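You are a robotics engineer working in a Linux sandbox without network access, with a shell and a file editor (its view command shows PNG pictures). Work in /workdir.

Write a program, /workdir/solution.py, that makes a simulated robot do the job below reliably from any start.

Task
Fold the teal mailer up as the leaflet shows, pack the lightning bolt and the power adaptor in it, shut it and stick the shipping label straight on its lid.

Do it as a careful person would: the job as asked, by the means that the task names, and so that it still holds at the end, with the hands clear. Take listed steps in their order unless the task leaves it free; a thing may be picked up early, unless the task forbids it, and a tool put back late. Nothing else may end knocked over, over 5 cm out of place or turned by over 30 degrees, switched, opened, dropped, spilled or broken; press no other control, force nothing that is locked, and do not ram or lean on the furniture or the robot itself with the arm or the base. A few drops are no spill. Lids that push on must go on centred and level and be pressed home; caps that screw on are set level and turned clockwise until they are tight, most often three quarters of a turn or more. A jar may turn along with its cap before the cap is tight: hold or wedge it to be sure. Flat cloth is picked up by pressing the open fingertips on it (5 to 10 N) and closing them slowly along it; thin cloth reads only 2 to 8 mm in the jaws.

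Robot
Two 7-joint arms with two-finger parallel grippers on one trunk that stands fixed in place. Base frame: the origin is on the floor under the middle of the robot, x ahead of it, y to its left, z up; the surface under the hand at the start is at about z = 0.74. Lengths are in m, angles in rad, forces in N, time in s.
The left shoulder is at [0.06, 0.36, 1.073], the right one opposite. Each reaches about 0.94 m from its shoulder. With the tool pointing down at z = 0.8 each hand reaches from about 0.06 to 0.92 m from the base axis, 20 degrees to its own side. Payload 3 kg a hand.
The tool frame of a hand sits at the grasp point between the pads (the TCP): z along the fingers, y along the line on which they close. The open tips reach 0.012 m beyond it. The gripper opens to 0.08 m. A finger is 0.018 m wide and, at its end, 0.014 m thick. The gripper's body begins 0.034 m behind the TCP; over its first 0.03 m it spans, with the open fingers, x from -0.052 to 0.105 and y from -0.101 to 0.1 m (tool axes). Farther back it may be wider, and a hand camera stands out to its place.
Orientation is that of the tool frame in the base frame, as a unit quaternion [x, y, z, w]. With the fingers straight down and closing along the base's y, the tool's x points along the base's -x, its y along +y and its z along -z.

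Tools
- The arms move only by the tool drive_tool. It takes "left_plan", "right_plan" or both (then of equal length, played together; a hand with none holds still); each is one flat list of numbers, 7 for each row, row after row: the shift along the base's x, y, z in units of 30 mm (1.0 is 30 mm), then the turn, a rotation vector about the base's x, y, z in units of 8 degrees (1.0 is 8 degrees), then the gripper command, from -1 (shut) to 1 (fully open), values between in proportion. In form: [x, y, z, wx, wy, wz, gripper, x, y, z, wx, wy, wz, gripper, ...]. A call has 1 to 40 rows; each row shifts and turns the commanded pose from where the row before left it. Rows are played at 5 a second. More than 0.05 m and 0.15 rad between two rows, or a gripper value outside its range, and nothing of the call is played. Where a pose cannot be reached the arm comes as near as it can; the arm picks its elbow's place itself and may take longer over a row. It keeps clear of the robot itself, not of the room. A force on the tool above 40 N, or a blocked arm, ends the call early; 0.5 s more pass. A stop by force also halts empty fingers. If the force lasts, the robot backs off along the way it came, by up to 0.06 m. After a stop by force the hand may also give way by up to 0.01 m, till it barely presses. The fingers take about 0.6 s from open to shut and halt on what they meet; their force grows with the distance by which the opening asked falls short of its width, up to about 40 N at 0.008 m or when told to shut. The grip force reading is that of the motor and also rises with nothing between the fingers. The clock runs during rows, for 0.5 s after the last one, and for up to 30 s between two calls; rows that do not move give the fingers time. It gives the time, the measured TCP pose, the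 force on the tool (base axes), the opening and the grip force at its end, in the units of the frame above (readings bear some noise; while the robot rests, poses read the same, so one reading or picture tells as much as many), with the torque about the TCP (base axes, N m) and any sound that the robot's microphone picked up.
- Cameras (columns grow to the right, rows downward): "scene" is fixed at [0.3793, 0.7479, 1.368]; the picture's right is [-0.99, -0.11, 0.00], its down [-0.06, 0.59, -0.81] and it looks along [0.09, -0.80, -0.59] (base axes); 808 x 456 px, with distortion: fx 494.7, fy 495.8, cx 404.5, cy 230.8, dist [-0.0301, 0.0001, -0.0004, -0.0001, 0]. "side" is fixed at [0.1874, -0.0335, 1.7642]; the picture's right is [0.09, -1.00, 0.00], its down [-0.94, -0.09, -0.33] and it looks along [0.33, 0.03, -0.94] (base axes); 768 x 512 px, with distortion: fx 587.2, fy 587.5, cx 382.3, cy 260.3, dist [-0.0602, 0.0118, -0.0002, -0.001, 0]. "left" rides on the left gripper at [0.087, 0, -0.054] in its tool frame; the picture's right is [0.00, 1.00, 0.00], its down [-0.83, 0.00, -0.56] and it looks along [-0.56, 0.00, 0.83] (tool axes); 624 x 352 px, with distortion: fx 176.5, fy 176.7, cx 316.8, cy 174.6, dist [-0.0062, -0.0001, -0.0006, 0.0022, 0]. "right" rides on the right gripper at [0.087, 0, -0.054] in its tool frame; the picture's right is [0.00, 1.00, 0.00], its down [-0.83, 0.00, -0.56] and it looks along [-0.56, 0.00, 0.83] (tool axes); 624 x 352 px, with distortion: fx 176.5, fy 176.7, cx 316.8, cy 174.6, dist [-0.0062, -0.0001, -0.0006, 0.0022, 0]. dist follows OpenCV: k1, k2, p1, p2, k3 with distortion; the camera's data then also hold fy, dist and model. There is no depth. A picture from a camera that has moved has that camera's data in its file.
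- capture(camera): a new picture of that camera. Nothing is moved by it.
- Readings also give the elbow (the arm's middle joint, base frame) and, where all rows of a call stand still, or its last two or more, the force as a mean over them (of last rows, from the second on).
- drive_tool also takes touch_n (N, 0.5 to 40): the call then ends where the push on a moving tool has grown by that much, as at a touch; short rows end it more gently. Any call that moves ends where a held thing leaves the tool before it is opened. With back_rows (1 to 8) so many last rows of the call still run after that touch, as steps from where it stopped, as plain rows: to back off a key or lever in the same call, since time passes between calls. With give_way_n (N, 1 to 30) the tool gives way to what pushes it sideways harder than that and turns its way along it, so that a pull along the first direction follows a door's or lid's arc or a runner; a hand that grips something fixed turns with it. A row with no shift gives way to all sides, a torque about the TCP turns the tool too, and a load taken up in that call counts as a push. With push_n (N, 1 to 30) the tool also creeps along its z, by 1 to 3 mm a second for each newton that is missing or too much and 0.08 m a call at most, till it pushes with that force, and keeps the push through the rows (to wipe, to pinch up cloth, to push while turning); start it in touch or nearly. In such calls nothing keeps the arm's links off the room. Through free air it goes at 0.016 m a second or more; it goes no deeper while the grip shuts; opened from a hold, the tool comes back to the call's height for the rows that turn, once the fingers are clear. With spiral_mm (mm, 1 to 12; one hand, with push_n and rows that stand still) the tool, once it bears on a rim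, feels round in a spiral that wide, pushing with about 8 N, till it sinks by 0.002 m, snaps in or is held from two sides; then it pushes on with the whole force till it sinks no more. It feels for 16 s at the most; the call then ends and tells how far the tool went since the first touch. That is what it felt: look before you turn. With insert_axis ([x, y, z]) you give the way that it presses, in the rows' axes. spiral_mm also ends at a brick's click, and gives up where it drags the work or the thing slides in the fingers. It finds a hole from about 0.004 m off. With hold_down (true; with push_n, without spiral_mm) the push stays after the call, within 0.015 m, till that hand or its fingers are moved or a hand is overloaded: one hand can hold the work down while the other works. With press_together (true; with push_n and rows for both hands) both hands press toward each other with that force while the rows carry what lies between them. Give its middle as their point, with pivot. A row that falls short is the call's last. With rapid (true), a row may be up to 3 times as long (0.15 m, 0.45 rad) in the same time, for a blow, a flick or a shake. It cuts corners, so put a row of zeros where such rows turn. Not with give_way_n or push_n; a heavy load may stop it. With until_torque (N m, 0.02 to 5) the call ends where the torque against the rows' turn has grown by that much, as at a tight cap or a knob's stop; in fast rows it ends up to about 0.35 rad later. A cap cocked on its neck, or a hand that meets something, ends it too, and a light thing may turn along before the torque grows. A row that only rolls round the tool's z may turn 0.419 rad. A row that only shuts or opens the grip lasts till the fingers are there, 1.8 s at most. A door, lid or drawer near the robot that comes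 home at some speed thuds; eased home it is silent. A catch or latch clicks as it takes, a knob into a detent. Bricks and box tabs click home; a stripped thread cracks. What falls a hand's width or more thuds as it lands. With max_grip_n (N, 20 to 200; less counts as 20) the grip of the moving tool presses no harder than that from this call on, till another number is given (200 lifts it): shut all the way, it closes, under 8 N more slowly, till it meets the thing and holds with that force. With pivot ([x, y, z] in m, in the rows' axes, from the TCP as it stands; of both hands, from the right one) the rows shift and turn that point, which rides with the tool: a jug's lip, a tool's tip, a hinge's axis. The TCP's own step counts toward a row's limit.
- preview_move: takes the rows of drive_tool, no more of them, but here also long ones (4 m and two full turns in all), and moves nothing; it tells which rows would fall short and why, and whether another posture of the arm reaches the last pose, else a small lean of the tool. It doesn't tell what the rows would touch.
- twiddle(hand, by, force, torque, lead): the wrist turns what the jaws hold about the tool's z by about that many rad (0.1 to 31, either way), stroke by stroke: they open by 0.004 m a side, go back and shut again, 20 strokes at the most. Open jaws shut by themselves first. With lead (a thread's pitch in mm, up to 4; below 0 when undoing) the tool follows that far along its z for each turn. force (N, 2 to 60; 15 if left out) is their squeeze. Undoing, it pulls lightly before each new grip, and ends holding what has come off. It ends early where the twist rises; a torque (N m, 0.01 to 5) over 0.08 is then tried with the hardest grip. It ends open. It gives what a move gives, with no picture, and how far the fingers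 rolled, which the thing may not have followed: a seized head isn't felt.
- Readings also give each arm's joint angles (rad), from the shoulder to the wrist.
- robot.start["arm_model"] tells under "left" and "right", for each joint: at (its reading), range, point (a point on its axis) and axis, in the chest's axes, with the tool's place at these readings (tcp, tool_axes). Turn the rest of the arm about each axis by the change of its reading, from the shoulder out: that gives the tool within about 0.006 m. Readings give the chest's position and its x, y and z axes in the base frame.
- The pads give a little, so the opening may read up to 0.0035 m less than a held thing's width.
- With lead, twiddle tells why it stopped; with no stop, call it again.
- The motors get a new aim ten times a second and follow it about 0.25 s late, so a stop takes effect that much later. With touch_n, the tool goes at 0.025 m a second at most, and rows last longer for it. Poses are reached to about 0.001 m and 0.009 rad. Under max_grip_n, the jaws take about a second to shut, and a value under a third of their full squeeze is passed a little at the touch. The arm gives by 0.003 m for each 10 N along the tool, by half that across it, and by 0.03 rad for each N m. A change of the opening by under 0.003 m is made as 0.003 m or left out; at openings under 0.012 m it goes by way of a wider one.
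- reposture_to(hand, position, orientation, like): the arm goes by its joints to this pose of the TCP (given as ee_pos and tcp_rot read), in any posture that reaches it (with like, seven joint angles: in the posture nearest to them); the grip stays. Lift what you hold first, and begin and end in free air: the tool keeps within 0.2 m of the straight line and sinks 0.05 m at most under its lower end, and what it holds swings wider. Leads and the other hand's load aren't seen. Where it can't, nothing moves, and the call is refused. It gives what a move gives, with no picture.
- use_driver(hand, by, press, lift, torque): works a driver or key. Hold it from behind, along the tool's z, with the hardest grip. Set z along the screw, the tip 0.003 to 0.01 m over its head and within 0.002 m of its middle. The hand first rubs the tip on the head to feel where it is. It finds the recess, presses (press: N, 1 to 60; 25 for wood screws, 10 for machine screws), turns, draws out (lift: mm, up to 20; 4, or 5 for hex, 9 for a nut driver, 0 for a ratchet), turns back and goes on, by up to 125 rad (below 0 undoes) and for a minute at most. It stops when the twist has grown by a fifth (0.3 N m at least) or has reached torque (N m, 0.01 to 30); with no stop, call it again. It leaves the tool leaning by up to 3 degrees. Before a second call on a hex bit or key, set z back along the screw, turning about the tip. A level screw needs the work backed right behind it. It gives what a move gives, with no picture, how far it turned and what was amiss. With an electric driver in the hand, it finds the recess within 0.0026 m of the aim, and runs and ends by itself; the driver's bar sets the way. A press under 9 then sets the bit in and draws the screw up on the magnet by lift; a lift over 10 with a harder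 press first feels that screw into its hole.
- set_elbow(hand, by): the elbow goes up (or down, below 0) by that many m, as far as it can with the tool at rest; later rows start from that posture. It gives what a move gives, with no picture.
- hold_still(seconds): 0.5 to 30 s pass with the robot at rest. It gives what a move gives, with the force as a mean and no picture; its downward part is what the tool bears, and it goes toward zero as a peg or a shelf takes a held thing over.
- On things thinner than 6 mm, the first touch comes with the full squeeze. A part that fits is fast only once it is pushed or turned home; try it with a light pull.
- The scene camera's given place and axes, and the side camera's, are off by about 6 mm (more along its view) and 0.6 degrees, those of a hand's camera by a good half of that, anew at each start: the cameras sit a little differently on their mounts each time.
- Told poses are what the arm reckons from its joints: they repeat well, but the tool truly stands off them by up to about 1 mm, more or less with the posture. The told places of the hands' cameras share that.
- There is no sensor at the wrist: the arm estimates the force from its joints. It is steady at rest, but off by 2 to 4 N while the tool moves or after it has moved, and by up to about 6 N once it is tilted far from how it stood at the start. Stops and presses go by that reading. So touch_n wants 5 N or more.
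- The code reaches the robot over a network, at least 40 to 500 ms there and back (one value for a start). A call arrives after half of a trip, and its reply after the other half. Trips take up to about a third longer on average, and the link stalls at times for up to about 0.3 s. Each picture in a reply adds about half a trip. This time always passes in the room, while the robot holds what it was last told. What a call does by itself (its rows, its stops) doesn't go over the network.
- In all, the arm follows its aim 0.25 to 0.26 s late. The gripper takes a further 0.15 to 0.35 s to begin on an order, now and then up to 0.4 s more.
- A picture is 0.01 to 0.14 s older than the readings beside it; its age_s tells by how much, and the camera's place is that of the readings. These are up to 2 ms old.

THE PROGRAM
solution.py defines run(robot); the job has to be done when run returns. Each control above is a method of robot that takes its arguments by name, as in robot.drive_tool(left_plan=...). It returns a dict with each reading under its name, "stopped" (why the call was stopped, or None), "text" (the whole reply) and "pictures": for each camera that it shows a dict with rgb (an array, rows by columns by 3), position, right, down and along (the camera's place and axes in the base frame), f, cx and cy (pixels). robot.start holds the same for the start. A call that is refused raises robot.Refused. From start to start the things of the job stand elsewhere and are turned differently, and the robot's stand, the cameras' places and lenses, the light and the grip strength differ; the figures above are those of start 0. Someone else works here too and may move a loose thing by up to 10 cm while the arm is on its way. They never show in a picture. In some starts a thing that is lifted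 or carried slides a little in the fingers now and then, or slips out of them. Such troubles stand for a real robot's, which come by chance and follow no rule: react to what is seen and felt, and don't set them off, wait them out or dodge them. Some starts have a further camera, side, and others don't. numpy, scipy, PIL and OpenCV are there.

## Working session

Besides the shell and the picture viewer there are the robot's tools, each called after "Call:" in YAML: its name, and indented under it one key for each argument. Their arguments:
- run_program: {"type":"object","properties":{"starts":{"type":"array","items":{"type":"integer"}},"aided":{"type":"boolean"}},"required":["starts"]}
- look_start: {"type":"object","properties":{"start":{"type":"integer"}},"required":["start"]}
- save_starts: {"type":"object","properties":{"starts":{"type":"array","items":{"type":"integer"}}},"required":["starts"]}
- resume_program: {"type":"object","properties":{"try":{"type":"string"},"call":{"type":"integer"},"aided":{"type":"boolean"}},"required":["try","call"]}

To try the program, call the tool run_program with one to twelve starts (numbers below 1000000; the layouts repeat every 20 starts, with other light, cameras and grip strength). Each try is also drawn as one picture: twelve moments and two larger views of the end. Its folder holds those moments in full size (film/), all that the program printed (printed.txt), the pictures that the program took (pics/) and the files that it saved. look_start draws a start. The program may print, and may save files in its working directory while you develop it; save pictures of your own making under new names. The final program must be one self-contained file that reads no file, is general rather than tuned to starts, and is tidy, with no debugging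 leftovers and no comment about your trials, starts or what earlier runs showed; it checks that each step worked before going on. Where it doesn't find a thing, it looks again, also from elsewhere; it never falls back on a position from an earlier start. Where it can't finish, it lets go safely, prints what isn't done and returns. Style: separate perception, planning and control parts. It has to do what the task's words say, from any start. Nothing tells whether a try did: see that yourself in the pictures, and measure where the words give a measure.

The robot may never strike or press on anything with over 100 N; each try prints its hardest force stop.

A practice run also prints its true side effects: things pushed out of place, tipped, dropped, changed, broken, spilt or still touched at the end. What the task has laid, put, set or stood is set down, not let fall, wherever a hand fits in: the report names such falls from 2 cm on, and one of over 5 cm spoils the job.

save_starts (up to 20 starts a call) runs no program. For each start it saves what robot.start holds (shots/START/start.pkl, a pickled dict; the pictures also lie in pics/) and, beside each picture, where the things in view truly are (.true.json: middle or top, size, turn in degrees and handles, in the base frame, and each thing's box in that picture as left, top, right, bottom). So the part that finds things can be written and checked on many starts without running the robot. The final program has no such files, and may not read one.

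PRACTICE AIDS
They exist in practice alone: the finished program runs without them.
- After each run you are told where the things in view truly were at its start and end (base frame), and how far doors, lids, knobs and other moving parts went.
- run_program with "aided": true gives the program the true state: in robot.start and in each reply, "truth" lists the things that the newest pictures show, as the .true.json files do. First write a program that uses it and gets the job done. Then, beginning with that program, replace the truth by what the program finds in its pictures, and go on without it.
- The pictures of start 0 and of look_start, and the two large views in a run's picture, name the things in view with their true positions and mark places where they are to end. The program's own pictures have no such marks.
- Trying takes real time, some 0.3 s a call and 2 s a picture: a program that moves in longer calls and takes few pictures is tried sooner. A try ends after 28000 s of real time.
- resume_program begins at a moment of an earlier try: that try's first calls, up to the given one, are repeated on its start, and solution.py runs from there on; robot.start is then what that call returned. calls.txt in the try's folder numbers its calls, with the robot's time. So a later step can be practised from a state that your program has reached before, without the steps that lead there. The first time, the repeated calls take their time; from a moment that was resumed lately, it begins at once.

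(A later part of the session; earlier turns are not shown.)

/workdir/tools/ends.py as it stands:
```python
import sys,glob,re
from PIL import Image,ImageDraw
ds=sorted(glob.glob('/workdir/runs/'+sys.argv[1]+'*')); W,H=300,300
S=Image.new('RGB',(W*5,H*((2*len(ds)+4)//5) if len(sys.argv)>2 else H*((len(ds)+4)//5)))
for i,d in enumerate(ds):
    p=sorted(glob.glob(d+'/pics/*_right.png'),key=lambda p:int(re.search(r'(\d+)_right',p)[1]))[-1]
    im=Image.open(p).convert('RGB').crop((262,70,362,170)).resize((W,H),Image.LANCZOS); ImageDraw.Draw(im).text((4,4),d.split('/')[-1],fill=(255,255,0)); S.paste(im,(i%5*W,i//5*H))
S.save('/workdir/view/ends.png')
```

View /workdir/view/a312.png

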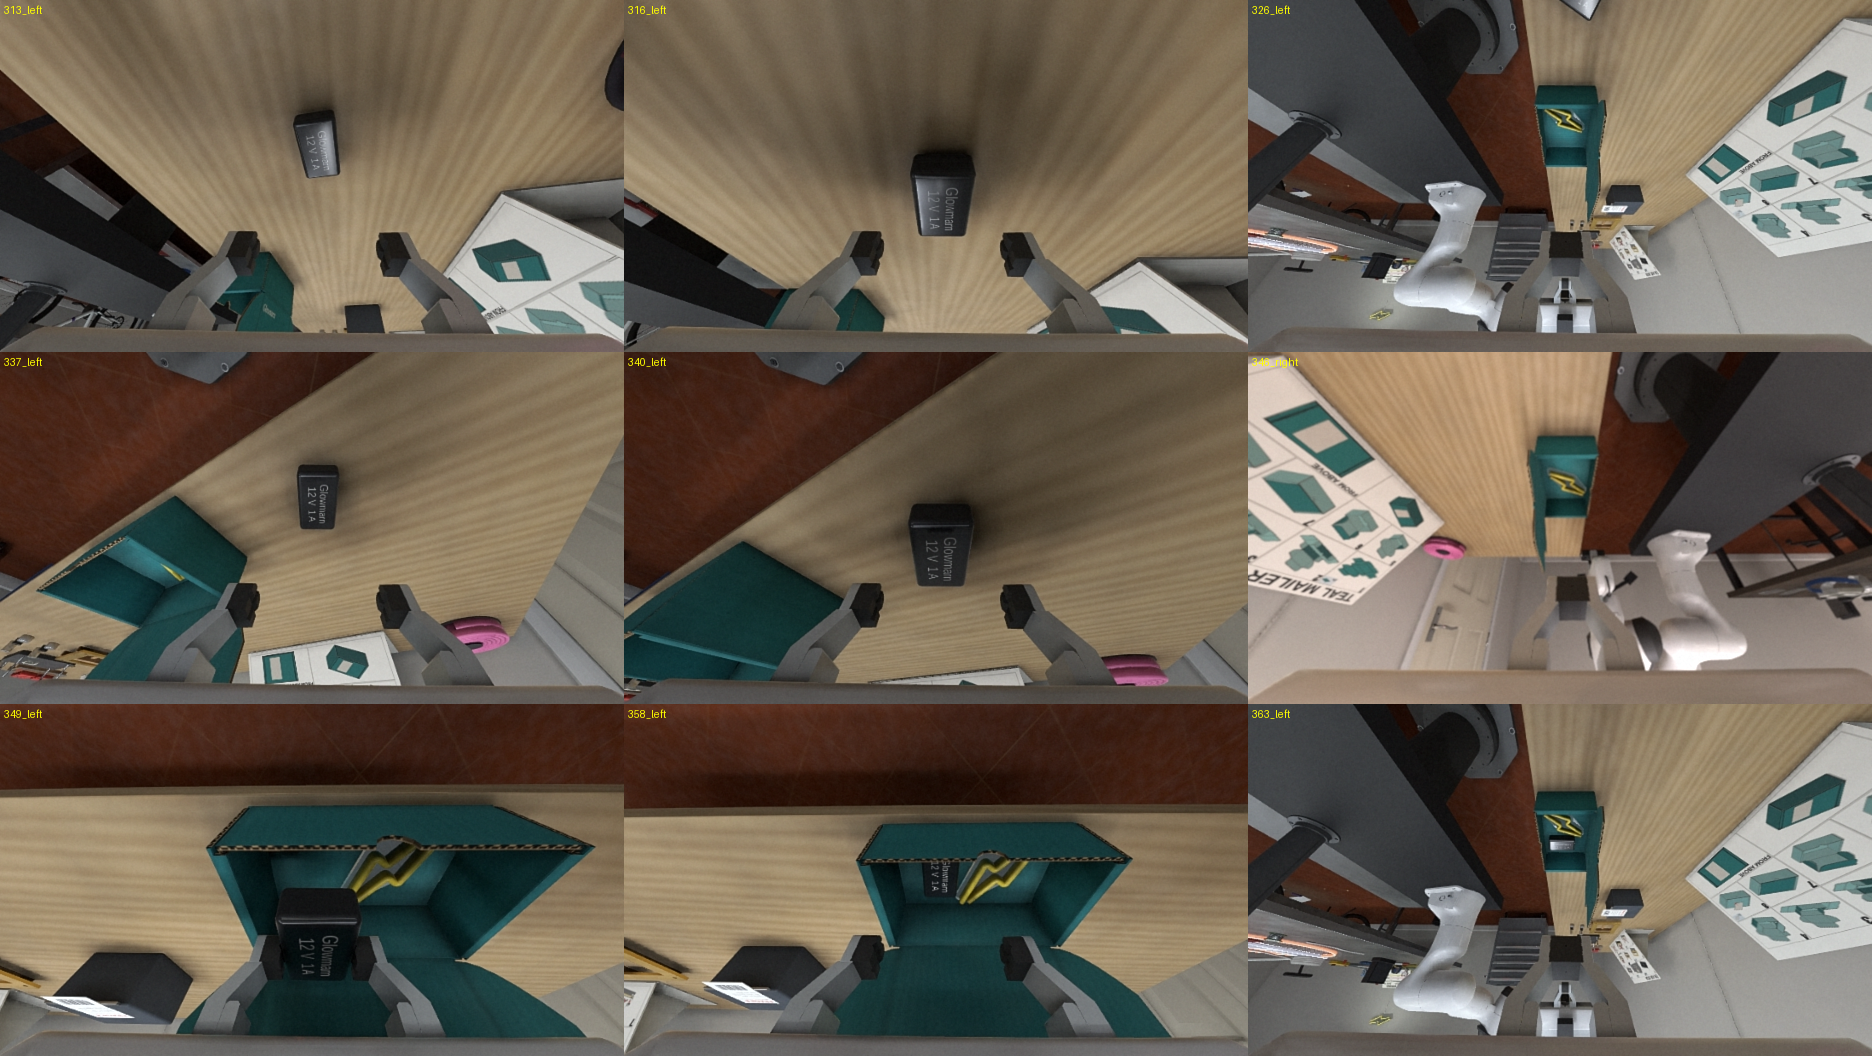

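Call:
run_program:
  starts: [301,303,304,306,307,308,311,316,317,319]

```text
start 301: the program ran to its end; ended at 886 s after 469 calls; force stops 0; side effects: none; picture: runs/099_start301/film.png
truly, at the start (base frame, m): teal mailer middle [0.474, 0.033, 0.741], turned -25.0 degrees; lightning bolt middle [0.658, 0.397, 0.748], turned 82.0 degrees; teal mailer inside top [0.476, 0.037, 0.743], turned -25.0 degrees; power adaptor middle [0.483, 0.386, 0.751], turned -124.0 degrees; shipping label middle [0.607, -0.252, 0.815], turned -61.0 degrees; teal mailer tuck flap middle [0.583, 0.266, 0.741], turned to -0.0 degrees (shut 90.0, open 0.0); teal mailer right front ear middle [0.541, -0.094, 0.741], turned to -0.0 degrees (shut 90.0, open 0.0); teal mailer front wall middle [0.437, -0.046, 0.741], turned to 0.0 degrees (shut 90.0, open 0.0); teal mailer right outer wall middle [0.587, -0.02, 0.741], turned to -0.0 degrees (shut 90.0, open 0.0); label feeder middle [0.641, -0.234, 0.777], turned -61.0 degrees; teal mailer right wall top middle [0.619, -0.034, 0.741], turned to 0.0 degrees (shut 90.0, open 0.0); teal mailer left lid wing middle [0.453, 0.236, 0.741], turned to 0.0 degrees (shut 90.0, open 0.0); teal mailer right inner wall middle [0.65, -0.049, 0.741], turned to 0.0 degrees (shut 90.0, open 0.0); teal mailer lid middle [0.548, 0.191, 0.741], turned to -0.0 degrees (shut 90.0, open 0.0); teal mailer right back ear middle [0.615, 0.063, 0.741], turned to 0.0 degrees (shut 90.0, open 0.0); teal mailer back wall middle [0.511, 0.113, 0.741], turned to -0.0 degrees (shut 90.0, open 0.0)
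truly, at the end (base frame, m): teal mailer middle [0.469, 0.001, 0.741], turned -92.0 degrees; lightning bolt middle [0.467, 0.022, 0.751], turned 131.0 degrees; teal mailer inside top [0.473, 0.001, 0.743], turned -92.0 degrees; power adaptor middle [0.459, -0.037, 0.754], turned -2.0 degrees; shipping label middle [0.474, -0.022, 0.806], turned -91.0 degrees; teal mailer left wall top middle [0.471, 0.091, 0.805], turned to 87.2 degrees (shut 90.0, open 0.0); teal mailer right wall top middle [0.466, -0.089, 0.804], turned to 90.8 degrees (shut 90.0, open 0.0); teal mailer left lid wing middle [0.472, 0.082, 0.781], turned to 92.9 degrees (shut 90.0, open 0.0); teal mailer right lid wing middle [0.467, -0.08, 0.781], turned to 92.2 degrees (shut 90.0, open 0.0); teal mailer left outer wall middle [0.471, 0.095, 0.773], turned to 89.6 degrees (shut 90.0, open 0.0); teal mailer right outer wall middle [0.466, -0.092, 0.773], turned to 89.6 degrees (shut 90.0, open 0.0); teal mailer left inner wall middle [0.471, 0.088, 0.774], turned to 92.1 degrees (shut 90.0, open 0.0); teal mailer right inner wall middle [0.466, -0.085, 0.773], turned to 88.5 degrees (shut 90.0, open 0.0); teal mailer left front ear middle [0.44, 0.092, 0.772], turned to 89.5 degrees (shut 90.0, open 0.0); teal mailer right back ear middle [0.497, -0.09, 0.771], turned to 89.5 degrees (shut 90.0, open 0.0); teal mailer left back ear middle [0.502, 0.09, 0.771], turned to 89.5 degrees (shut 90.0, open 0.0)
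truly, parts that move: teal mailer tuck flap turns from 90 (shut) to 0 (open) degrees: -0 at the start, -2 to 120.3 on the way, 90 at the end; teal mailer right front ear turns from 90 (shut) to 0 (open) degrees: -0 at the start, -15.7 to 144.7 on the way, 89.5 at the end; teal mailer front wall turns from 90 (shut) to 0 (open) degrees: 0 at the start, 0 to 143.7 on the way, 89.4 at the end; teal mailer right outer wall turns from 90 (shut) to 0 (open) degrees: -0 at the start, -2.2 to 90.4 on the way, 89.6 at the end; teal mailer right wall top turns from 90 (shut) to 0 (open) degrees: 0 at the start, -0.2 to 98.8 on the way, 90.8 at the end; teal mailer left lid wing turns from 90 (shut) to 0 (open) degrees: 0 at the start, -44.6 to 161.4 on the way, 92.9 at the end; teal mailer right inner wall turns from 90 (shut) to 0 (open) degrees: 0 at the start, 0 to 98.1 on the way, 88.5 at the end; teal mailer lid turns from 90 (shut) to 0 (open) degrees: -0 at the start, -0 to 89.7 on the way, 89.6 at the end
The mailer is folded, packed, shut and labelled.

start 303: the program ran to its end; ended at 891 s after 461 calls; force stops 0; side effects: none; picture: runs/099_start303/film.png
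truly, at the start (base frame, m): teal mailer middle [0.5, -0.037, 0.741], turned -86.0 degrees; lightning bolt middle [0.563, 0.415, 0.748], turned -150.0 degrees; teal mailer inside top [0.504, -0.036, 0.743], turned -86.0 degrees; power adaptor middle [0.621, 0.285, 0.751], turned -62.0 degrees; shipping label middle [0.695, -0.324, 0.815], turned -112.0 degrees; label feeder middle [0.73, -0.338, 0.777], turned -112.0 degrees; teal mailer right back ear middle [0.595, -0.145, 0.741], turned to 0.0 degrees (shut 90.0, open 0.0); teal mailer right lid wing middle [0.682, -0.129, 0.741], turned to 0.0 degrees (shut 90.0, open 0.0); teal mailer right inner wall middle [0.514, -0.23, 0.741], turned to 0.0 degrees (shut 90.0, open 0.0); teal mailer left inner wall middle [0.486, 0.157, 0.741], turned to 0.0 degrees (shut 90.0, open 0.0); teal mailer right wall top middle [0.511, -0.196, 0.741], turned to 0.0 degrees (shut 90.0, open 0.0); teal mailer right outer wall middle [0.509, -0.161, 0.741], turned to -0.0 degrees (shut 90.0, open 0.0); teal mailer left wall top middle [0.489, 0.123, 0.741], turned to 0.0 degrees (shut 90.0, open 0.0); teal mailer left outer wall middle [0.491, 0.088, 0.741], turned to -0.0 degrees (shut 90.0, open 0.0); teal mailer lid middle [0.674, -0.024, 0.741], turned to -0.0 degrees (shut 90.0, open 0.0); teal mailer back wall middle [0.588, -0.03, 0.741], turned to -0.0 degrees (shut 90.0, open 0.0)
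truly, at the end (base frame, m): teal mailer middle [0.471, 0.004, 0.741], turned -92.0 degrees; teal mailer inside top [0.475, 0.004, 0.743], turned -92.0 degrees; power adaptor middle [0.465, -0.034, 0.754], turned -2.0 degrees; shipping label middle [0.47, -0.019, 0.804], turned -92.0 degrees; teal mailer left wall top middle [0.473, 0.095, 0.805], turned to 87.1 degrees (shut 90.0, open 0.0); teal mailer right wall top middle [0.468, -0.086, 0.804], turned to 90.7 degrees (shut 90.0, open 0.0); teal mailer left lid wing middle [0.474, 0.085, 0.779], turned to 93.0 degrees (shut 90.0, open 0.0); teal mailer right lid wing middle [0.469, -0.077, 0.779], turned to 90.4 degrees (shut 90.0, open 0.0); teal mailer left outer wall middle [0.473, 0.098, 0.773], turned to 89.6 degrees (shut 90.0, open 0.0); teal mailer right outer wall middle [0.468, -0.089, 0.773], turned to 89.6 degrees (shut 90.0, open 0.0); teal mailer left inner wall middle [0.473, 0.091, 0.774], turned to 92.2 degrees (shut 90.0, open 0.0); teal mailer right inner wall middle [0.468, -0.082, 0.773], turned to 88.7 degrees (shut 90.0, open 0.0); teal mailer left front ear middle [0.441, 0.095, 0.772], turned to 89.5 degrees (shut 90.0, open 0.0); teal mailer right back ear middle [0.499, -0.087, 0.771], turned to 89.5 degrees (shut 90.0, open 0.0); teal mailer left back ear middle [0.504, 0.094, 0.771], turned to 89.5 degrees (shut 90.0, open 0.0); teal mailer right front ear middle [0.436, -0.085, 0.772], turned to 89.5 degrees (shut 90.0, open 0.0)
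truly, parts that move: teal mailer right back ear turns from 90 (shut) to 0 (open) degrees: 0 at the start, -15 to 149.7 on the way, 89.5 at the end; teal mailer right lid wing turns from 90 (shut) to 0 (open) degrees: 0 at the start, -0.3 to 160.4 on the way, 90.4 at the end; teal mailer right inner wall turns from 90 (shut) to 0 (open) degrees: 0 at the start, -0.4 to 99.5 on the way, 88.7 at the end; teal mailer left inner wall turns from 90 (shut) to 0 (open) degrees: 0 at the start, 0 to 120.4 on the way, 92.2 at the end; teal mailer right wall top turns from 90 (shut) to 0 (open) degrees: 0 at the start, -0.6 to 99.2 on the way, 90.7 at the end; teal mailer right outer wall turns from 90 (shut) to 0 (open) degrees: -0 at the start, -2.7 to 90.4 on the way, 89.6 at the end; teal mailer left wall top turns from 90 (shut) to 0 (open) degrees: 0 at the start, -0.3 to 89.1 on the way, 87.1 at the end; teal mailer left outer wall turns from 90 (shut) to 0 (open) degrees: -0 at the start, -0.4 to 90.4 on the way, 89.6 at the end
The mailer is folded, packed, shut and labelled.

start 304: the program ran to its end; ended at 933 s after 525 calls; force stops 0; side effects: none; picture: runs/099_start304/film.png
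truly, at the start (base frame, m): teal mailer middle [0.519, 0.004, 0.741], turned -118.0 degrees; lightning bolt middle [0.448, 0.271, 0.748], turned -100.0 degrees; teal mailer inside top [0.522, 0.002, 0.743], turned -118.0 degrees; power adaptor middle [0.548, 0.219, 0.751], turned 58.0 degrees; shipping label middle [0.689, -0.424, 0.815], turned -84.0 degrees; teal mailer right lid wing middle [0.625, -0.17, 0.741], turned to 0.0 degrees (shut 90.0, open 0.0); label feeder middle [0.727, -0.42, 0.777], turned -84.0 degrees; teal mailer left inner wall middle [0.609, 0.176, 0.741], turned to 0.0 degrees (shut 90.0, open 0.0); teal mailer right back ear middle [0.543, -0.138, 0.741], turned to 0.0 degrees (shut 90.0, open 0.0); teal mailer left wall top middle [0.593, 0.146, 0.741], turned to 0.0 degrees (shut 90.0, open 0.0); teal mailer left front ear middle [0.495, 0.146, 0.741], turned to -0.0 degrees (shut 90.0, open 0.0); teal mailer left outer wall middle [0.577, 0.115, 0.741], turned to -0.0 degrees (shut 90.0, open 0.0); teal mailer right inner wall middle [0.429, -0.168, 0.741], turned to 0.0 degrees (shut 90.0, open 0.0); teal mailer right wall top middle [0.445, -0.138, 0.741], turned to 0.0 degrees (shut 90.0, open 0.0); teal mailer lid middle [0.674, -0.077, 0.741], turned to -0.0 degrees (shut 90.0, open 0.0); teal mailer tuck flap middle [0.747, -0.115, 0.741], turned to -0.0 degrees (shut 90.0, open 0.0)
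truly, at the end (base frame, m): teal mailer middle [0.473, 0.001, 0.741], turned -91.0 degrees; lightning bolt middle [0.471, 0.025, 0.751], turned -46.0 degrees; teal mailer inside top [0.477, 0.001, 0.743], turned -91.0 degrees; power adaptor middle [0.466, -0.037, 0.754], turned 179.0 degrees; shipping label middle [0.473, -0.024, 0.806], turned -92.0 degrees; teal mailer left wall top middle [0.475, 0.091, 0.805], turned to 88.2 degrees (shut 90.0, open 0.0); teal mailer right wall top middle [0.472, -0.089, 0.804], turned to 91.2 degrees (shut 90.0, open 0.0); teal mailer left lid wing middle [0.476, 0.082, 0.781], turned to 92.4 degrees (shut 90.0, open 0.0); teal mailer right lid wing middle [0.473, -0.079, 0.781], turned to 95.2 degrees (shut 90.0, open 0.0); teal mailer left outer wall middle [0.475, 0.095, 0.773], turned to 89.6 degrees (shut 90.0, open 0.0); teal mailer right outer wall middle [0.472, -0.092, 0.773], turned to 89.6 degrees (shut 90.0, open 0.0); teal mailer left inner wall middle [0.475, 0.088, 0.774], turned to 91.1 degrees (shut 90.0, open 0.0); teal mailer right inner wall middle [0.472, -0.085, 0.773], turned to 88.1 degrees (shut 90.0, open 0.0); teal mailer left front ear middle [0.443, 0.092, 0.772], turned to 89.5 degrees (shut 90.0, open 0.0); teal mailer right back ear middle [0.503, -0.089, 0.771], turned to 89.5 degrees (shut 90.0, open 0.0); teal mailer right front ear middle [0.44, -0.088, 0.772], turned to 89.5 degrees (shut 90.0, open 0.0)
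truly, parts that move: teal mailer right lid wing turns from 90 (shut) to 0 (open) degrees: 0 at the start, -0.7 to 164.9 on the way, 95.2 at the end; teal mailer left inner wall turns from 90 (shut) to 0 (open) degrees: 0 at the start, 0 to 118 on the way, 91.1 at the end; teal mailer right back ear turns from 90 (shut) to 0 (open) degrees: 0 at the start, -16.7 to 146.9 on the way, 89.5 at the end; teal mailer left wall top turns from 90 (shut) to 0 (open) degrees: 0 at the start, -0.3 to 90.3 on the way, 88.2 at the end; teal mailer left front ear turns from 90 (shut) to 0 (open) degrees: -0 at the start, -15.7 to 146.6 on the way, 89.5 at the end; teal mailer left outer wall turns from 90 (shut) to 0 (open) degrees: -0 at the start, -0 to 90.4 on the way, 89.6 at the end; teal mailer right inner wall turns from 90 (shut) to 0 (open) degrees: 0 at the start, 0 to 97.8 on the way, 88.1 at the end; teal mailer right wall top turns from 90 (shut) to 0 (open) degrees: 0 at the start, 0 to 98.9 on the way, 91.2 at the end
Trouble in making room: the lightning bolt is not where it was
The mailer is folded, packed, shut and labelled.

start 306: the program ran to its end; ended at 951 s after 485 calls; force stops 1, the hardest at 40 N; side effects: none; picture: runs/099_start306/film.png
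truly, at the start (base frame, m): teal mailer middle [0.457, -0.013, 0.741], turned -78.0 degrees; lightning bolt middle [0.744, 0.174, 0.748], turned 7.0 degrees; teal mailer inside top [0.461, -0.012, 0.743], turned -78.0 degrees; power adaptor middle [0.574, 0.371, 0.751], turned 39.0 degrees; shipping label middle [0.643, -0.276, 0.815], turned -94.0 degrees; label feeder middle [0.681, -0.279, 0.777], turned -94.0 degrees; teal mailer right back ear middle [0.565, -0.109, 0.741], turned to 0.0 degrees (shut 90.0, open 0.0); teal mailer right inner wall middle [0.495, -0.203, 0.741], turned to 0.0 degrees (shut 90.0, open 0.0); teal mailer right wall top middle [0.489, -0.17, 0.741], turned to 0.0 degrees (shut 90.0, open 0.0); teal mailer right outer wall middle [0.482, -0.136, 0.741], turned to -0.0 degrees (shut 90.0, open 0.0); teal mailer right lid wing middle [0.649, -0.081, 0.741], turned to 0.0 degrees (shut 90.0, open 0.0); teal mailer left lid wing middle [0.607, 0.125, 0.741], turned to 0.0 degrees (shut 90.0, open 0.0); teal mailer left back ear middle [0.518, 0.117, 0.741], turned to 0.0 degrees (shut 90.0, open 0.0); teal mailer left inner wall middle [0.418, 0.177, 0.741], turned to 0.0 degrees (shut 90.0, open 0.0); teal mailer left wall top middle [0.425, 0.143, 0.741], turned to 0.0 degrees (shut 90.0, open 0.0); teal mailer back wall middle [0.543, 0.004, 0.741], turned to -0.0 degrees (shut 90.0, open 0.0)
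truly, at the end (base frame, m): teal mailer middle [0.473, 0.008, 0.741], turned -88.0 degrees; lightning bolt middle [0.467, 0.032, 0.751], turned -45.0 degrees; teal mailer inside top [0.477, 0.008, 0.743], turned -88.0 degrees; power adaptor middle [0.462, -0.03, 0.754], turned -1.0 degrees; shipping label middle [0.476, -0.016, 0.806], turned -89.0 degrees; teal mailer left wall top middle [0.47, 0.098, 0.805], turned to 86.7 degrees (shut 90.0, open 0.0); teal mailer right wall top middle [0.475, -0.082, 0.805], turned to 89.6 degrees (shut 90.0, open 0.0); teal mailer left lid wing middle [0.471, 0.089, 0.781], turned to 94.1 degrees (shut 90.0, open 0.0); teal mailer right lid wing middle [0.476, -0.073, 0.781], turned to 92.7 degrees (shut 90.0, open 0.0); teal mailer left outer wall middle [0.47, 0.102, 0.773], turned to 89.6 degrees (shut 90.0, open 0.0); teal mailer right outer wall middle [0.475, -0.085, 0.773], turned to 89.6 degrees (shut 90.0, open 0.0); teal mailer left inner wall middle [0.47, 0.095, 0.774], turned to 92.6 degrees (shut 90.0, open 0.0); teal mailer right inner wall middle [0.475, -0.078, 0.774], turned to 89.8 degrees (shut 90.0, open 0.0); teal mailer left back ear middle [0.501, 0.099, 0.771], turned to 89.5 degrees (shut 90.0, open 0.0); teal mailer right front ear middle [0.444, -0.083, 0.772], turned to 89.5 degrees (shut 90.0, open 0.0); teal mailer left front ear middle [0.438, 0.097, 0.772], turned to 89.5 degrees (shut 90.0, open 0.0)
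truly, parts that move: teal mailer right back ear turns from 90 (shut) to 0 (open) degrees: 0 at the start, -14.2 to 148.7 on the way, 89.5 at the end; teal mailer right inner wall turns from 90 (shut) to 0 (open) degrees: 0 at the start, -0.2 to 99 on the way, 89.8 at the end; teal mailer right wall top turns from 90 (shut) to 0 (open) degrees: 0 at the start, -0.3 to 98.9 on the way, 89.6 at the end; teal mailer right outer wall turns from 90 (shut) to 0 (open) degrees: -0 at the start, -2.1 to 90 on the way, 89.6 at the end; teal mailer right lid wing turns from 90 (shut) to 0 (open) degrees: 0 at the start, -1 to 160.7 on the way, 92.7 at the end; teal mailer left lid wing turns from 90 (shut) to 0 (open) degrees: 0 at the start, -41.2 to 163.4 on the way, 94.1 at the end; teal mailer left back ear turns from 90 (shut) to 0 (open) degrees: 0 at the start, -14.2 to 155 on the way, 89.5 at the end; teal mailer left inner wall turns from 90 (shut) to 0 (open) degrees: 0 at the start, 0 to 121.1 on the way, 92.6 at the end
Trouble in standing the walls up: stopped in row 9 (right hand): the force on the tool passed its limit at 40 N (the readings are from after the stop)
The mailer is folded, packed, shut and labelled.

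start 307: the program ran to its end; ended at 985 s after 453 calls; force stops 0; side effects: none; picture: runs/099_start307/film.png
truly, at the start (base frame, m): teal mailer middle [0.513, 0.171, 0.741], turned -54.0 degrees; lightning bolt middle [0.641, 0.442, 0.748], turned -55.0 degrees; teal mailer inside top [0.516, 0.173, 0.743], turned -54.0 degrees; power adaptor middle [0.487, 0.374, 0.751], turned -126.0 degrees; shipping label middle [0.555, -0.231, 0.815], turned -89.0 degrees; teal mailer right inner wall middle [0.627, 0.014, 0.741], turned to 0.0 degrees (shut 90.0, open 0.0); teal mailer right wall top middle [0.607, 0.042, 0.741], turned to 0.0 degrees (shut 90.0, open 0.0); teal mailer right outer wall middle [0.586, 0.07, 0.741], turned to -0.0 degrees (shut 90.0, open 0.0); teal mailer right front ear middle [0.51, 0.027, 0.741], turned to -0.0 degrees (shut 90.0, open 0.0); teal mailer left lid wing middle [0.592, 0.359, 0.741], turned to 0.0 degrees (shut 90.0, open 0.0); teal mailer left back ear middle [0.515, 0.315, 0.741], turned to 0.0 degrees (shut 90.0, open 0.0); teal mailer right back ear middle [0.651, 0.129, 0.741], turned to 0.0 degrees (shut 90.0, open 0.0); label feeder middle [0.593, -0.231, 0.777], turned -89.0 degrees; teal mailer left inner wall middle [0.399, 0.328, 0.741], turned to 0.0 degrees (shut 90.0, open 0.0); teal mailer left wall top middle [0.419, 0.3, 0.741], turned to 0.0 degrees (shut 90.0, open 0.0); mailer leaflet middle [0.871, 0.07, 0.873], turned -92.0 degrees
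truly, at the end (base frame, m): teal mailer middle [0.476, 0.005, 0.741], turned -90.0 degrees; lightning bolt middle [0.474, 0.028, 0.751], turned -45.0 degrees; teal mailer inside top [0.48, 0.005, 0.743], turned -90.0 degrees; power adaptor middle [0.471, -0.036, 0.754], turned 0.0 degrees; shipping label middle [0.479, -0.02, 0.804], turned -91.0 degrees; teal mailer left wall top middle [0.476, 0.095, 0.805], turned to 87.6 degrees (shut 90.0, open 0.0); teal mailer right wall top middle [0.477, -0.086, 0.805], turned to 90.3 degrees (shut 90.0, open 0.0); teal mailer left lid wing middle [0.477, 0.085, 0.779], turned to 93.7 degrees (shut 90.0, open 0.0); teal mailer right lid wing middle [0.478, -0.076, 0.779], turned to 93.3 degrees (shut 90.0, open 0.0); teal mailer left outer wall middle [0.476, 0.098, 0.773], turned to 89.6 degrees (shut 90.0, open 0.0); teal mailer right outer wall middle [0.477, -0.089, 0.773], turned to 89.6 degrees (shut 90.0, open 0.0); teal mailer left inner wall middle [0.476, 0.091, 0.774], turned to 91.8 degrees (shut 90.0, open 0.0); teal mailer right inner wall middle [0.477, -0.082, 0.773], turned to 89.1 degrees (shut 90.0, open 0.0); teal mailer left front ear middle [0.444, 0.095, 0.772], turned to 89.5 degrees (shut 90.0, open 0.0); teal mailer left back ear middle [0.507, 0.095, 0.771], turned to 89.5 degrees (shut 90.0, open 0.0); teal mailer right front ear middle [0.445, -0.086, 0.772], turned to 89.5 degrees (shut 90.0, open 0.0)
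truly, parts that move: teal mailer right inner wall turns from 90 (shut) to 0 (open) degrees: 0 at the start, -0.5 to 98.1 on the way, 89.1 at the end; teal mailer right wall top turns from 90 (shut) to 0 (open) degrees: 0 at the start, -0.7 to 90.8 on the way, 90.3 at the end; teal mailer right outer wall turns from 90 (shut) to 0 (open) degrees: -0 at the start, -2.9 to 90.4 on the way, 89.6 at the end; teal mailer right front ear turns from 90 (shut) to 0 (open) degrees: -0 at the start, -14.1 to 143.9 on the way, 89.5 at the end; teal mailer left lid wing turns from 90 (shut) to 0 (open) degrees: 0 at the start, -39.8 to 162.1 on the way, 93.7 at the end; teal mailer left back ear turns from 90 (shut) to 0 (open) degrees: 0 at the start, -14.8 to 154 on the way, 89.5 at the end; teal mailer right back ear turns from 90 (shut) to 0 (open) degrees: 0 at the start, -14.8 to 151.5 on the way, 89.5 at the end; teal mailer left inner wall turns from 90 (shut) to 0 (open) degrees: 0 at the start, 0 to 121.4 on the way, 91.8 at the end
The mailer is folded, packed, shut and labelled.

start 308: the program ran to its end; ended at 914 s after 462 calls; force stops 0; side effects: none; picture: runs/099_start308/film.png
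truly, at the start (base frame, m): teal mailer middle [0.462, 0.11, 0.741], turned -95.0 degrees; lightning bolt middle [0.675, 0.304, 0.748], turned -46.0 degrees; teal mailer inside top [0.466, 0.109, 0.743], turned -95.0 degrees; power adaptor middle [0.378, 0.355, 0.751], turned -34.0 degrees; shipping label middle [0.628, -0.293, 0.815], turned -60.0 degrees; teal mailer right back ear middle [0.537, -0.013, 0.741], turned to 0.0 degrees (shut 90.0, open 0.0); teal mailer right wall top middle [0.447, -0.049, 0.741], turned to 0.0 degrees (shut 90.0, open 0.0); teal mailer right inner wall middle [0.443, -0.083, 0.741], turned to 0.0 degrees (shut 90.0, open 0.0); teal mailer right outer wall middle [0.45, -0.015, 0.741], turned to -0.0 degrees (shut 90.0, open 0.0); teal mailer left inner wall middle [0.48, 0.303, 0.741], turned to 0.0 degrees (shut 90.0, open 0.0); teal mailer right lid wing middle [0.626, -0.011, 0.741], turned to 0.0 degrees (shut 90.0, open 0.0); teal mailer left wall top middle [0.477, 0.269, 0.741], turned to 0.0 degrees (shut 90.0, open 0.0); teal mailer left outer wall middle [0.473, 0.234, 0.741], turned to -0.0 degrees (shut 90.0, open 0.0); teal mailer right front ear middle [0.365, 0.003, 0.741], turned to -0.0 degrees (shut 90.0, open 0.0); teal mailer left front ear middle [0.386, 0.232, 0.741], turned to -0.0 degrees (shut 90.0, open 0.0); teal mailer back wall middle [0.549, 0.102, 0.741], turned to -0.0 degrees (shut 90.0, open 0.0)
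truly, at the end (base frame, m): teal mailer middle [0.474, 0.008, 0.741], turned -91.0 degrees; lightning bolt middle [0.474, 0.03, 0.751], turned -45.0 degrees; power adaptor middle [0.469, -0.033, 0.754], turned 0.0 degrees; shipping label middle [0.476, -0.019, 0.804], turned -91.0 degrees; teal mailer right wall top middle [0.473, -0.083, 0.804], turned to 91.4 degrees (shut 90.0, open 0.0); teal mailer left wall top middle [0.475, 0.098, 0.805], turned to 86.6 degrees (shut 90.0, open 0.0); teal mailer right lid wing middle [0.474, -0.074, 0.779], turned to 89.7 degrees (shut 90.0, open 0.0); teal mailer right outer wall middle [0.473, -0.086, 0.773], turned to 89.6 degrees (shut 90.0, open 0.0); teal mailer left lid wing middle [0.476, 0.089, 0.779], turned to 92.7 degrees (shut 90.0, open 0.0); teal mailer left outer wall middle [0.475, 0.101, 0.773], turned to 89.6 degrees (shut 90.0, open 0.0); teal mailer right inner wall middle [0.473, -0.079, 0.773], turned to 88.0 degrees (shut 90.0, open 0.0); teal mailer left inner wall middle [0.475, 0.094, 0.774], turned to 92.7 degrees (shut 90.0, open 0.0); teal mailer right front ear middle [0.441, -0.082, 0.772], turned to 89.5 degrees (shut 90.0, open 0.0); teal mailer right back ear middle [0.504, -0.083, 0.771], turned to 89.5 degrees (shut 90.0, open 0.0); teal mailer left front ear middle [0.443, 0.098, 0.772], turned to 89.5 degrees (shut 90.0, open 0.0); teal mailer left back ear middle [0.506, 0.097, 0.771], turned to 89.5 degrees (shut 90.0, open 0.0)
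truly, parts that move: teal mailer right back ear turns from 90 (shut) to 0 (open) degrees: 0 at the start, -15 to 150.7 on the way, 89.5 at the end; teal mailer right wall top turns from 90 (shut) to 0 (open) degrees: 0 at the start, -0.5 to 99 on the way, 91.4 at the end; teal mailer right inner wall turns from 90 (shut) to 0 (open) degrees: 0 at the start, -0.3 to 99 on the way, 88 at the end; teal mailer right outer wall turns from 90 (shut) to 0 (open) degrees: -0 at the start, -2.4 to 90.3 on the way, 89.6 at the end; teal mailer left inner wall turns from 90 (shut) to 0 (open) degrees: 0 at the start, 0 to 120.7 on the way, 92.7 at the end; teal mailer right lid wing turns from 90 (shut) to 0 (open) degrees: 0 at the start, 0 to 162.6 on the way, 89.7 at the end; teal mailer left wall top turns from 90 (shut) to 0 (open) degrees: 0 at the start, -0.3 to 88.8 on the way, 86.6 at the end; teal mailer left outer wall turns from 90 (shut) to 0 (open) degrees: -0 at the start, -0.3 to 90.5 on the way, 89.6 at the end
The mailer is folded, packed, shut and labelled.

start 311: the program ran to its end; ended at 873 s after 473 calls; force stops 0; side effects: none; picture: runs/099_start311/film.png
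truly, at the start (base frame, m): teal mailer middle [0.566, 0.016, 0.741], turned -128.0 degrees; lightning bolt middle [0.692, 0.363, 0.748], turned -76.0 degrees; teal mailer inside top [0.569, 0.014, 0.743], turned -128.0 degrees; power adaptor middle [0.497, 0.277, 0.751], turned 5.0 degrees; shipping label middle [0.604, -0.387, 0.815], turned -77.0 degrees; teal mailer right lid wing middle [0.64, -0.174, 0.741], turned to 0.0 degrees (shut 90.0, open 0.0); teal mailer right back ear middle [0.565, -0.128, 0.741], turned to 0.0 degrees (shut 90.0, open 0.0); teal mailer lid middle [0.704, -0.09, 0.741], turned to -0.0 degrees (shut 90.0, open 0.0); teal mailer back wall middle [0.636, -0.038, 0.741], turned to -0.0 degrees (shut 90.0, open 0.0); teal mailer right outer wall middle [0.49, -0.083, 0.741], turned to -0.0 degrees (shut 90.0, open 0.0); teal mailer right wall top middle [0.469, -0.11, 0.741], turned to 0.0 degrees (shut 90.0, open 0.0); teal mailer tuck flap middle [0.77, -0.141, 0.741], turned to -0.0 degrees (shut 90.0, open 0.0); teal mailer right inner wall middle [0.448, -0.137, 0.741], turned to 0.0 degrees (shut 90.0, open 0.0); label feeder middle [0.641, -0.379, 0.777], turned -77.0 degrees; teal mailer left lid wing middle [0.769, -0.007, 0.741], turned to 0.0 degrees (shut 90.0, open 0.0); teal mailer right front ear middle [0.427, -0.022, 0.741], turned to -0.0 degrees (shut 90.0, open 0.0)
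truly, at the end (base frame, m): teal mailer middle [0.466, 0.008, 0.741], turned -88.0 degrees; lightning bolt middle [0.464, 0.034, 0.751], turned -44.0 degrees; teal mailer inside top [0.47, 0.008, 0.743], turned -88.0 degrees; power adaptor middle [0.463, -0.03, 0.754], turned 2.0 degrees; shipping label middle [0.466, -0.017, 0.804], turned -87.0 degrees; teal mailer left wall top middle [0.462, 0.098, 0.805], turned to 88.0 degrees (shut 90.0, open 0.0); teal mailer right wall top middle [0.469, -0.082, 0.805], turned to 88.8 degrees (shut 90.0, open 0.0); teal mailer left lid wing middle [0.464, 0.089, 0.779], turned to 92.5 degrees (shut 90.0, open 0.0); teal mailer right lid wing middle [0.47, -0.073, 0.779], turned to 91.2 degrees (shut 90.0, open 0.0); teal mailer left outer wall middle [0.462, 0.102, 0.773], turned to 89.6 degrees (shut 90.0, open 0.0); teal mailer right outer wall middle [0.469, -0.085, 0.773], turned to 89.6 degrees (shut 90.0, open 0.0); teal mailer left inner wall middle [0.462, 0.095, 0.774], turned to 91.4 degrees (shut 90.0, open 0.0); teal mailer right inner wall middle [0.469, -0.078, 0.774], turned to 90.6 degrees (shut 90.0, open 0.0); teal mailer left back ear middle [0.493, 0.1, 0.771], turned to 89.5 degrees (shut 90.0, open 0.0); teal mailer right front ear middle [0.438, -0.083, 0.772], turned to 89.5 degrees (shut 90.0, open 0.0); teal mailer left front ear middle [0.431, 0.097, 0.772], turned to 89.5 degrees (shut 90.0, open 0.0)
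truly, parts that move: teal mailer right lid wing turns from 90 (shut) to 0 (open) degrees: 0 at the start, -0.5 to 158.9 on the way, 91.2 at the end; teal mailer right back ear turns from 90 (shut) to 0 (open) degrees: 0 at the start, -15.5 to 147.9 on the way, 89.5 at the end; teal mailer lid turns from 90 (shut) to 0 (open) degrees: -0 at the start, -0 to 91.5 on the way, 91.5 at the end; teal mailer back wall turns from 90 (shut) to 0 (open) degrees: -0 at the start, -0.3 to 143.5 on the way, 90.9 at the end; teal mailer right outer wall turns from 90 (shut) to 0 (open) degrees: -0 at the start, -1.4 to 90.4 on the way, 89.6 at the end; teal mailer right wall top turns from 90 (shut) to 0 (open) degrees: 0 at the start, 0 to 98.6 on the way, 88.8 at the end; teal mailer tuck flap turns from 90 (shut) to 0 (open) degrees: -0 at the start, -2.6 to 122.2 on the way, 88.1 at the end; teal mailer right inner wall turns from 90 (shut) to 0 (open) degrees: 0 at the start, 0 to 108.7 on the way, 90.6 at the end
The mailer is folded, packed, shut and labelled.

start 316: the program ran to its end; ended at 958 s after 489 calls; force stops 1, the hardest at 40 N; side effects: none; picture: runs/099_start316/film.png
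truly, at the start (base frame, m): teal mailer middle [0.423, 0.002, 0.741], turned -82.0 degrees; lightning bolt middle [0.537, 0.267, 0.748], turned -145.0 degrees; teal mailer inside top [0.427, 0.002, 0.743], turned -82.0 degrees; power adaptor middle [0.549, 0.404, 0.751], turned 160.0 degrees; shipping label middle [0.602, -0.355, 0.815], turned -65.0 degrees; teal mailer left lid wing middle [0.582, 0.13, 0.741], turned to 0.0 degrees (shut 90.0, open 0.0); teal mailer left back ear middle [0.493, 0.127, 0.741], turned to 0.0 degrees (shut 90.0, open 0.0); teal mailer left inner wall middle [0.397, 0.194, 0.741], turned to 0.0 degrees (shut 90.0, open 0.0); teal mailer right inner wall middle [0.45, -0.191, 0.741], turned to 0.0 degrees (shut 90.0, open 0.0); teal mailer right wall top middle [0.445, -0.157, 0.741], turned to 0.0 degrees (shut 90.0, open 0.0); teal mailer left wall top middle [0.401, 0.16, 0.741], turned to 0.0 degrees (shut 90.0, open 0.0); teal mailer right outer wall middle [0.44, -0.122, 0.741], turned to -0.0 degrees (shut 90.0, open 0.0); teal mailer right back ear middle [0.525, -0.1, 0.741], turned to 0.0 degrees (shut 90.0, open 0.0); teal mailer left outer wall middle [0.406, 0.126, 0.741], turned to -0.0 degrees (shut 90.0, open 0.0); teal mailer right front ear middle [0.353, -0.124, 0.741], turned to -0.0 degrees (shut 90.0, open 0.0); label feeder middle [0.637, -0.339, 0.777], turned -65.0 degrees
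truly, at the end (base frame, m): teal mailer middle [0.473, 0.004, 0.741], turned -90.0 degrees; lightning bolt middle [0.47, 0.029, 0.751], turned -46.0 degrees; teal mailer inside top [0.477, 0.004, 0.743], turned -90.0 degrees; shipping label middle [0.471, -0.021, 0.806], turned -90.0 degrees; teal mailer left wall top middle [0.474, 0.094, 0.805], turned to 87.5 degrees (shut 90.0, open 0.0); teal mailer right wall top middle [0.473, -0.086, 0.805], turned to 89.6 degrees (shut 90.0, open 0.0); teal mailer left lid wing middle [0.474, 0.085, 0.781], turned to 92.5 degrees (shut 90.0, open 0.0); teal mailer right lid wing middle [0.474, -0.076, 0.781], turned to 94.5 degrees (shut 90.0, open 0.0); teal mailer left outer wall middle [0.474, 0.097, 0.773], turned to 89.6 degrees (shut 90.0, open 0.0); teal mailer right outer wall middle [0.473, -0.09, 0.773], turned to 89.6 degrees (shut 90.0, open 0.0); teal mailer left inner wall middle [0.474, 0.09, 0.774], turned to 91.8 degrees (shut 90.0, open 0.0); teal mailer right inner wall middle [0.473, -0.082, 0.774], turned to 89.8 degrees (shut 90.0, open 0.0); teal mailer left front ear middle [0.442, 0.094, 0.772], turned to 89.5 degrees (shut 90.0, open 0.0); teal mailer right front ear middle [0.441, -0.086, 0.772], turned to 89.5 degrees (shut 90.0, open 0.0); teal mailer left back ear middle [0.505, 0.094, 0.771], turned to 89.5 degrees (shut 90.0, open 0.0); teal mailer right back ear middle [0.504, -0.086, 0.771], turned to 89.5 degrees (shut 90.0, open 0.0)
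truly, parts that move: teal mailer left lid wing turns from 90 (shut) to 0 (open) degrees: 0 at the start, -39.9 to 161.8 on the way, 92.5 at the end; teal mailer left back ear turns from 90 (shut) to 0 (open) degrees: 0 at the start, -15.2 to 153 on the way, 89.5 at the end; teal mailer left inner wall turns from 90 (shut) to 0 (open) degrees: 0 at the start, 0 to 121.6 on the way, 91.8 at the end; teal mailer right inner wall turns from 90 (shut) to 0 (open) degrees: 0 at the start, -0.5 to 109.3 on the way, 89.8 at the end; teal mailer right wall top turns from 90 (shut) to 0 (open) degrees: 0 at the start, -0.7 to 98.6 on the way, 89.6 at the end; teal mailer left wall top turns from 90 (shut) to 0 (open) degrees: 0 at the start, -0.3 to 89.8 on the way, 87.5 at the end; teal mailer right outer wall turns from 90 (shut) to 0 (open) degrees: -0 at the start, -2.9 to 90.4 on the way, 89.6 at the end; teal mailer right back ear turns from 90 (shut) to 0 (open) degrees: 0 at the start, -15.2 to 150.6 on the way, 89.5 at the end
Trouble in making room: stopped in row 5 (left hand): the held thing left the tool
The mailer is folded, packed, shut and labelled.

start 317: the program ran to its end; ended at 1119 s after 502 calls; force stops 0; side effects: none; picture: runs/099_start317/film.png
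truly, at the start (base frame, m): teal mailer middle [0.439, 0.071, 0.741], turned -49.0 degrees; lightning bolt middle [0.438, 0.4, 0.748], turned -108.0 degrees; teal mailer inside top [0.442, 0.074, 0.743], turned -49.0 degrees; power adaptor middle [0.325, 0.44, 0.751], turned 154.0 degrees; shipping label middle [0.464, -0.241, 0.815], turned -62.0 degrees; teal mailer right inner wall middle [0.566, -0.075, 0.741], turned to 0.0 degrees (shut 90.0, open 0.0); teal mailer right wall top middle [0.544, -0.049, 0.741], turned to 0.0 degrees (shut 90.0, open 0.0); label feeder middle [0.497, -0.224, 0.777], turned -62.0 degrees; mailer leaflet middle [0.826, 0.093, 0.873], turned -87.0 degrees; teal mailer right outer wall middle [0.521, -0.023, 0.741], turned to -0.0 degrees (shut 90.0, open 0.0); teal mailer right back ear middle [0.58, 0.041, 0.741], turned to 0.0 degrees (shut 90.0, open 0.0); teal mailer left lid wing middle [0.502, 0.265, 0.741], turned to 0.0 degrees (shut 90.0, open 0.0); teal mailer right front ear middle [0.449, -0.072, 0.741], turned to -0.0 degrees (shut 90.0, open 0.0); teal mailer right lid wing middle [0.64, 0.106, 0.741], turned to 0.0 degrees (shut 90.0, open 0.0); teal mailer tuck flap middle [0.633, 0.24, 0.741], turned to -0.0 degrees (shut 90.0, open 0.0); teal mailer left back ear middle [0.429, 0.215, 0.741], turned to 0.0 degrees (shut 90.0, open 0.0)
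truly, at the end (base frame, m): teal mailer middle [0.477, 0.004, 0.741], turned -90.0 degrees; lightning bolt middle [0.474, 0.028, 0.751], turned -48.0 degrees; teal mailer inside top [0.481, 0.004, 0.743], turned -90.0 degrees; power adaptor middle [0.466, -0.034, 0.754], turned 179.0 degrees; shipping label middle [0.488, -0.02, 0.805], turned -90.0 degrees; teal mailer left wall top middle [0.477, 0.094, 0.805], turned to 87.0 degrees (shut 90.0, open 0.0); teal mailer right wall top middle [0.476, -0.086, 0.805], turned to 88.8 degrees (shut 90.0, open 0.0); label feeder middle [0.497, -0.224, 0.777], turned -62.0 degrees; teal mailer left lid wing middle [0.479, 0.084, 0.78], turned to 93.9 degrees (shut 90.0, open 0.0); teal mailer right lid wing middle [0.478, -0.077, 0.779], turned to 93.0 degrees (shut 90.0, open 0.0); teal mailer left outer wall middle [0.477, 0.097, 0.773], turned to 89.6 degrees (shut 90.0, open 0.0); teal mailer right outer wall middle [0.476, -0.09, 0.773], turned to 89.6 degrees (shut 90.0, open 0.0); teal mailer left inner wall middle [0.477, 0.09, 0.774], turned to 92.3 degrees (shut 90.0, open 0.0); teal mailer right inner wall middle [0.476, -0.082, 0.774], turned to 90.6 degrees (shut 90.0, open 0.0); teal mailer left front ear middle [0.445, 0.094, 0.772], turned to 89.5 degrees (shut 90.0, open 0.0); teal mailer left back ear middle [0.508, 0.094, 0.771], turned to 89.5 degrees (shut 90.0, open 0.0)
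truly, parts that move: teal mailer right inner wall turns from 90 (shut) to 0 (open) degrees: 0 at the start, -0.2 to 108.5 on the way, 90.6 at the end; teal mailer right wall top turns from 90 (shut) to 0 (open) degrees: 0 at the start, -0.4 to 98.6 on the way, 88.8 at the end; teal mailer right outer wall turns from 90 (shut) to 0 (open) degrees: -0 at the start, -2.6 to 90.4 on the way, 89.6 at the end; teal mailer right back ear turns from 90 (shut) to 0 (open) degrees: 0 at the start, -12.3 to 150.9 on the way, 89.5 at the end; teal mailer left lid wing turns from 90 (shut) to 0 (open) degrees: 0 at the start, -42.5 to 162.1 on the way, 93.9 at the end; teal mailer right front ear turns from 90 (shut) to 0 (open) degrees: -0 at the start, -13.4 to 142.8 on the way, 89.5 at the end; teal mailer right lid wing turns from 90 (shut) to 0 (open) degrees: 0 at the start, -1 to 160.4 on the way, 93 at the end; teal mailer tuck flap turns from 90 (shut) to 0 (open) degrees: -0 at the start, -0 to 120.9 on the way, 88.1 at the end
The mailer is folded, packed, shut and labelled.

start 319: the program ran to its end; ended at 994 s after 456 calls; force stops 0; side effects: none; picture: runs/099_start319/film.png
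truly, at the start (base frame, m): teal mailer middle [0.592, -0.034, 0.741], turned 7.0 degrees; lightning bolt middle [0.719, 0.385, 0.748], turned 137.0 degrees; teal mailer inside top [0.591, -0.03, 0.743], turned 7.0 degrees; power adaptor middle [0.45, 0.338, 0.751], turned -143.0 degrees; shipping label middle [0.608, -0.345, 0.815], turned -90.0 degrees; teal mailer tuck flap middle [0.558, 0.221, 0.741], turned to -0.0 degrees (shut 90.0, open 0.0); label feeder middle [0.646, -0.345, 0.777], turned -90.0 degrees; teal mailer front wall middle [0.603, -0.121, 0.741], turned to 0.0 degrees (shut 90.0, open 0.0); teal mailer lid middle [0.569, 0.139, 0.741], turned to -0.0 degrees (shut 90.0, open 0.0); teal mailer right front ear middle [0.717, -0.105, 0.741], turned to -0.0 degrees (shut 90.0, open 0.0); teal mailer right lid wing middle [0.674, 0.153, 0.741], turned to 0.0 degrees (shut 90.0, open 0.0); teal mailer left lid wing middle [0.465, 0.125, 0.741], turned to 0.0 degrees (shut 90.0, open 0.0); teal mailer left front ear middle [0.489, -0.135, 0.741], turned to -0.0 degrees (shut 90.0, open 0.0); teal mailer right outer wall middle [0.716, -0.018, 0.741], turned to -0.0 degrees (shut 90.0, open 0.0); teal mailer back wall middle [0.581, 0.053, 0.741], turned to -0.0 degrees (shut 90.0, open 0.0); teal mailer right wall top middle [0.75, -0.013, 0.741], turned to 0.0 degrees (shut 90.0, open 0.0)
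truly, at the end (base frame, m): teal mailer middle [0.469, 0.01, 0.741], turned -91.0 degrees; lightning bolt middle [0.467, 0.035, 0.751], turned 135.0 degrees; teal mailer inside top [0.473, 0.01, 0.743], turned -91.0 degrees; power adaptor middle [0.46, -0.028, 0.754], turned 178.0 degrees; shipping label middle [0.469, -0.016, 0.806], turned -91.0 degrees; teal mailer left wall top middle [0.47, 0.1, 0.805], turned to 87.6 degrees (shut 90.0, open 0.0); teal mailer right wall top middle [0.468, -0.08, 0.804], turned to 91.4 degrees (shut 90.0, open 0.0); teal mailer left lid wing middle [0.471, 0.09, 0.781], turned to 94.0 degrees (shut 90.0, open 0.0); teal mailer right lid wing middle [0.469, -0.071, 0.781], turned to 93.0 degrees (shut 90.0, open 0.0); teal mailer left outer wall middle [0.47, 0.103, 0.773], turned to 89.6 degrees (shut 90.0, open 0.0); teal mailer right outer wall middle [0.468, -0.084, 0.773], turned to 89.6 degrees (shut 90.0, open 0.0); teal mailer left inner wall middle [0.47, 0.096, 0.774], turned to 91.8 degrees (shut 90.0, open 0.0); teal mailer right inner wall middle [0.468, -0.077, 0.773], turned to 88.0 degrees (shut 90.0, open 0.0); teal mailer left front ear middle [0.438, 0.1, 0.772], turned to 89.5 degrees (shut 90.0, open 0.0); teal mailer right back ear middle [0.499, -0.081, 0.771], turned to 89.5 degrees (shut 90.0, open 0.0); teal mailer right front ear middle [0.436, -0.08, 0.772], turned to 89.5 degrees (shut 90.0, open 0.0)
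truly, parts that move: teal mailer tuck flap turns from 90 (shut) to 0 (open) degrees: -0 at the start, -1.5 to 120.6 on the way, 89.8 at the end; teal mailer front wall turns from 90 (shut) to 0 (open) degrees: 0 at the start, 0 to 144 on the way, 89.4 at the end; teal mailer lid turns from 90 (shut) to 0 (open) degrees: -0 at the start, -1.2 to 89.9 on the way, 89.8 at the end; teal mailer right front ear turns from 90 (shut) to 0 (open) degrees: -0 at the start, -16.4 to 144.2 on the way, 89.5 at the end; teal mailer right lid wing turns from 90 (shut) to 0 (open) degrees: 0 at the start, 0 to 160.5 on the way, 93 at the end; teal mailer left lid wing turns from 90 (shut) to 0 (open) degrees: 0 at the start, -39.4 to 162.4 on the way, 94 at the end; teal mailer left front ear turns from 90 (shut) to 0 (open) degrees: -0 at the start, -16.4 to 145.3 on the way, 89.5 at the end; teal mailer right outer wall turns from 90 (shut) to 0 (open) degrees: -0 at the start, -2.5 to 90.4 on the way, 89.6 at the end
The mailer is folded, packed, shut and labelled.
```

```bash
cd /workdir && python3 tools/ends.py 099
```

```text
(no output)
```

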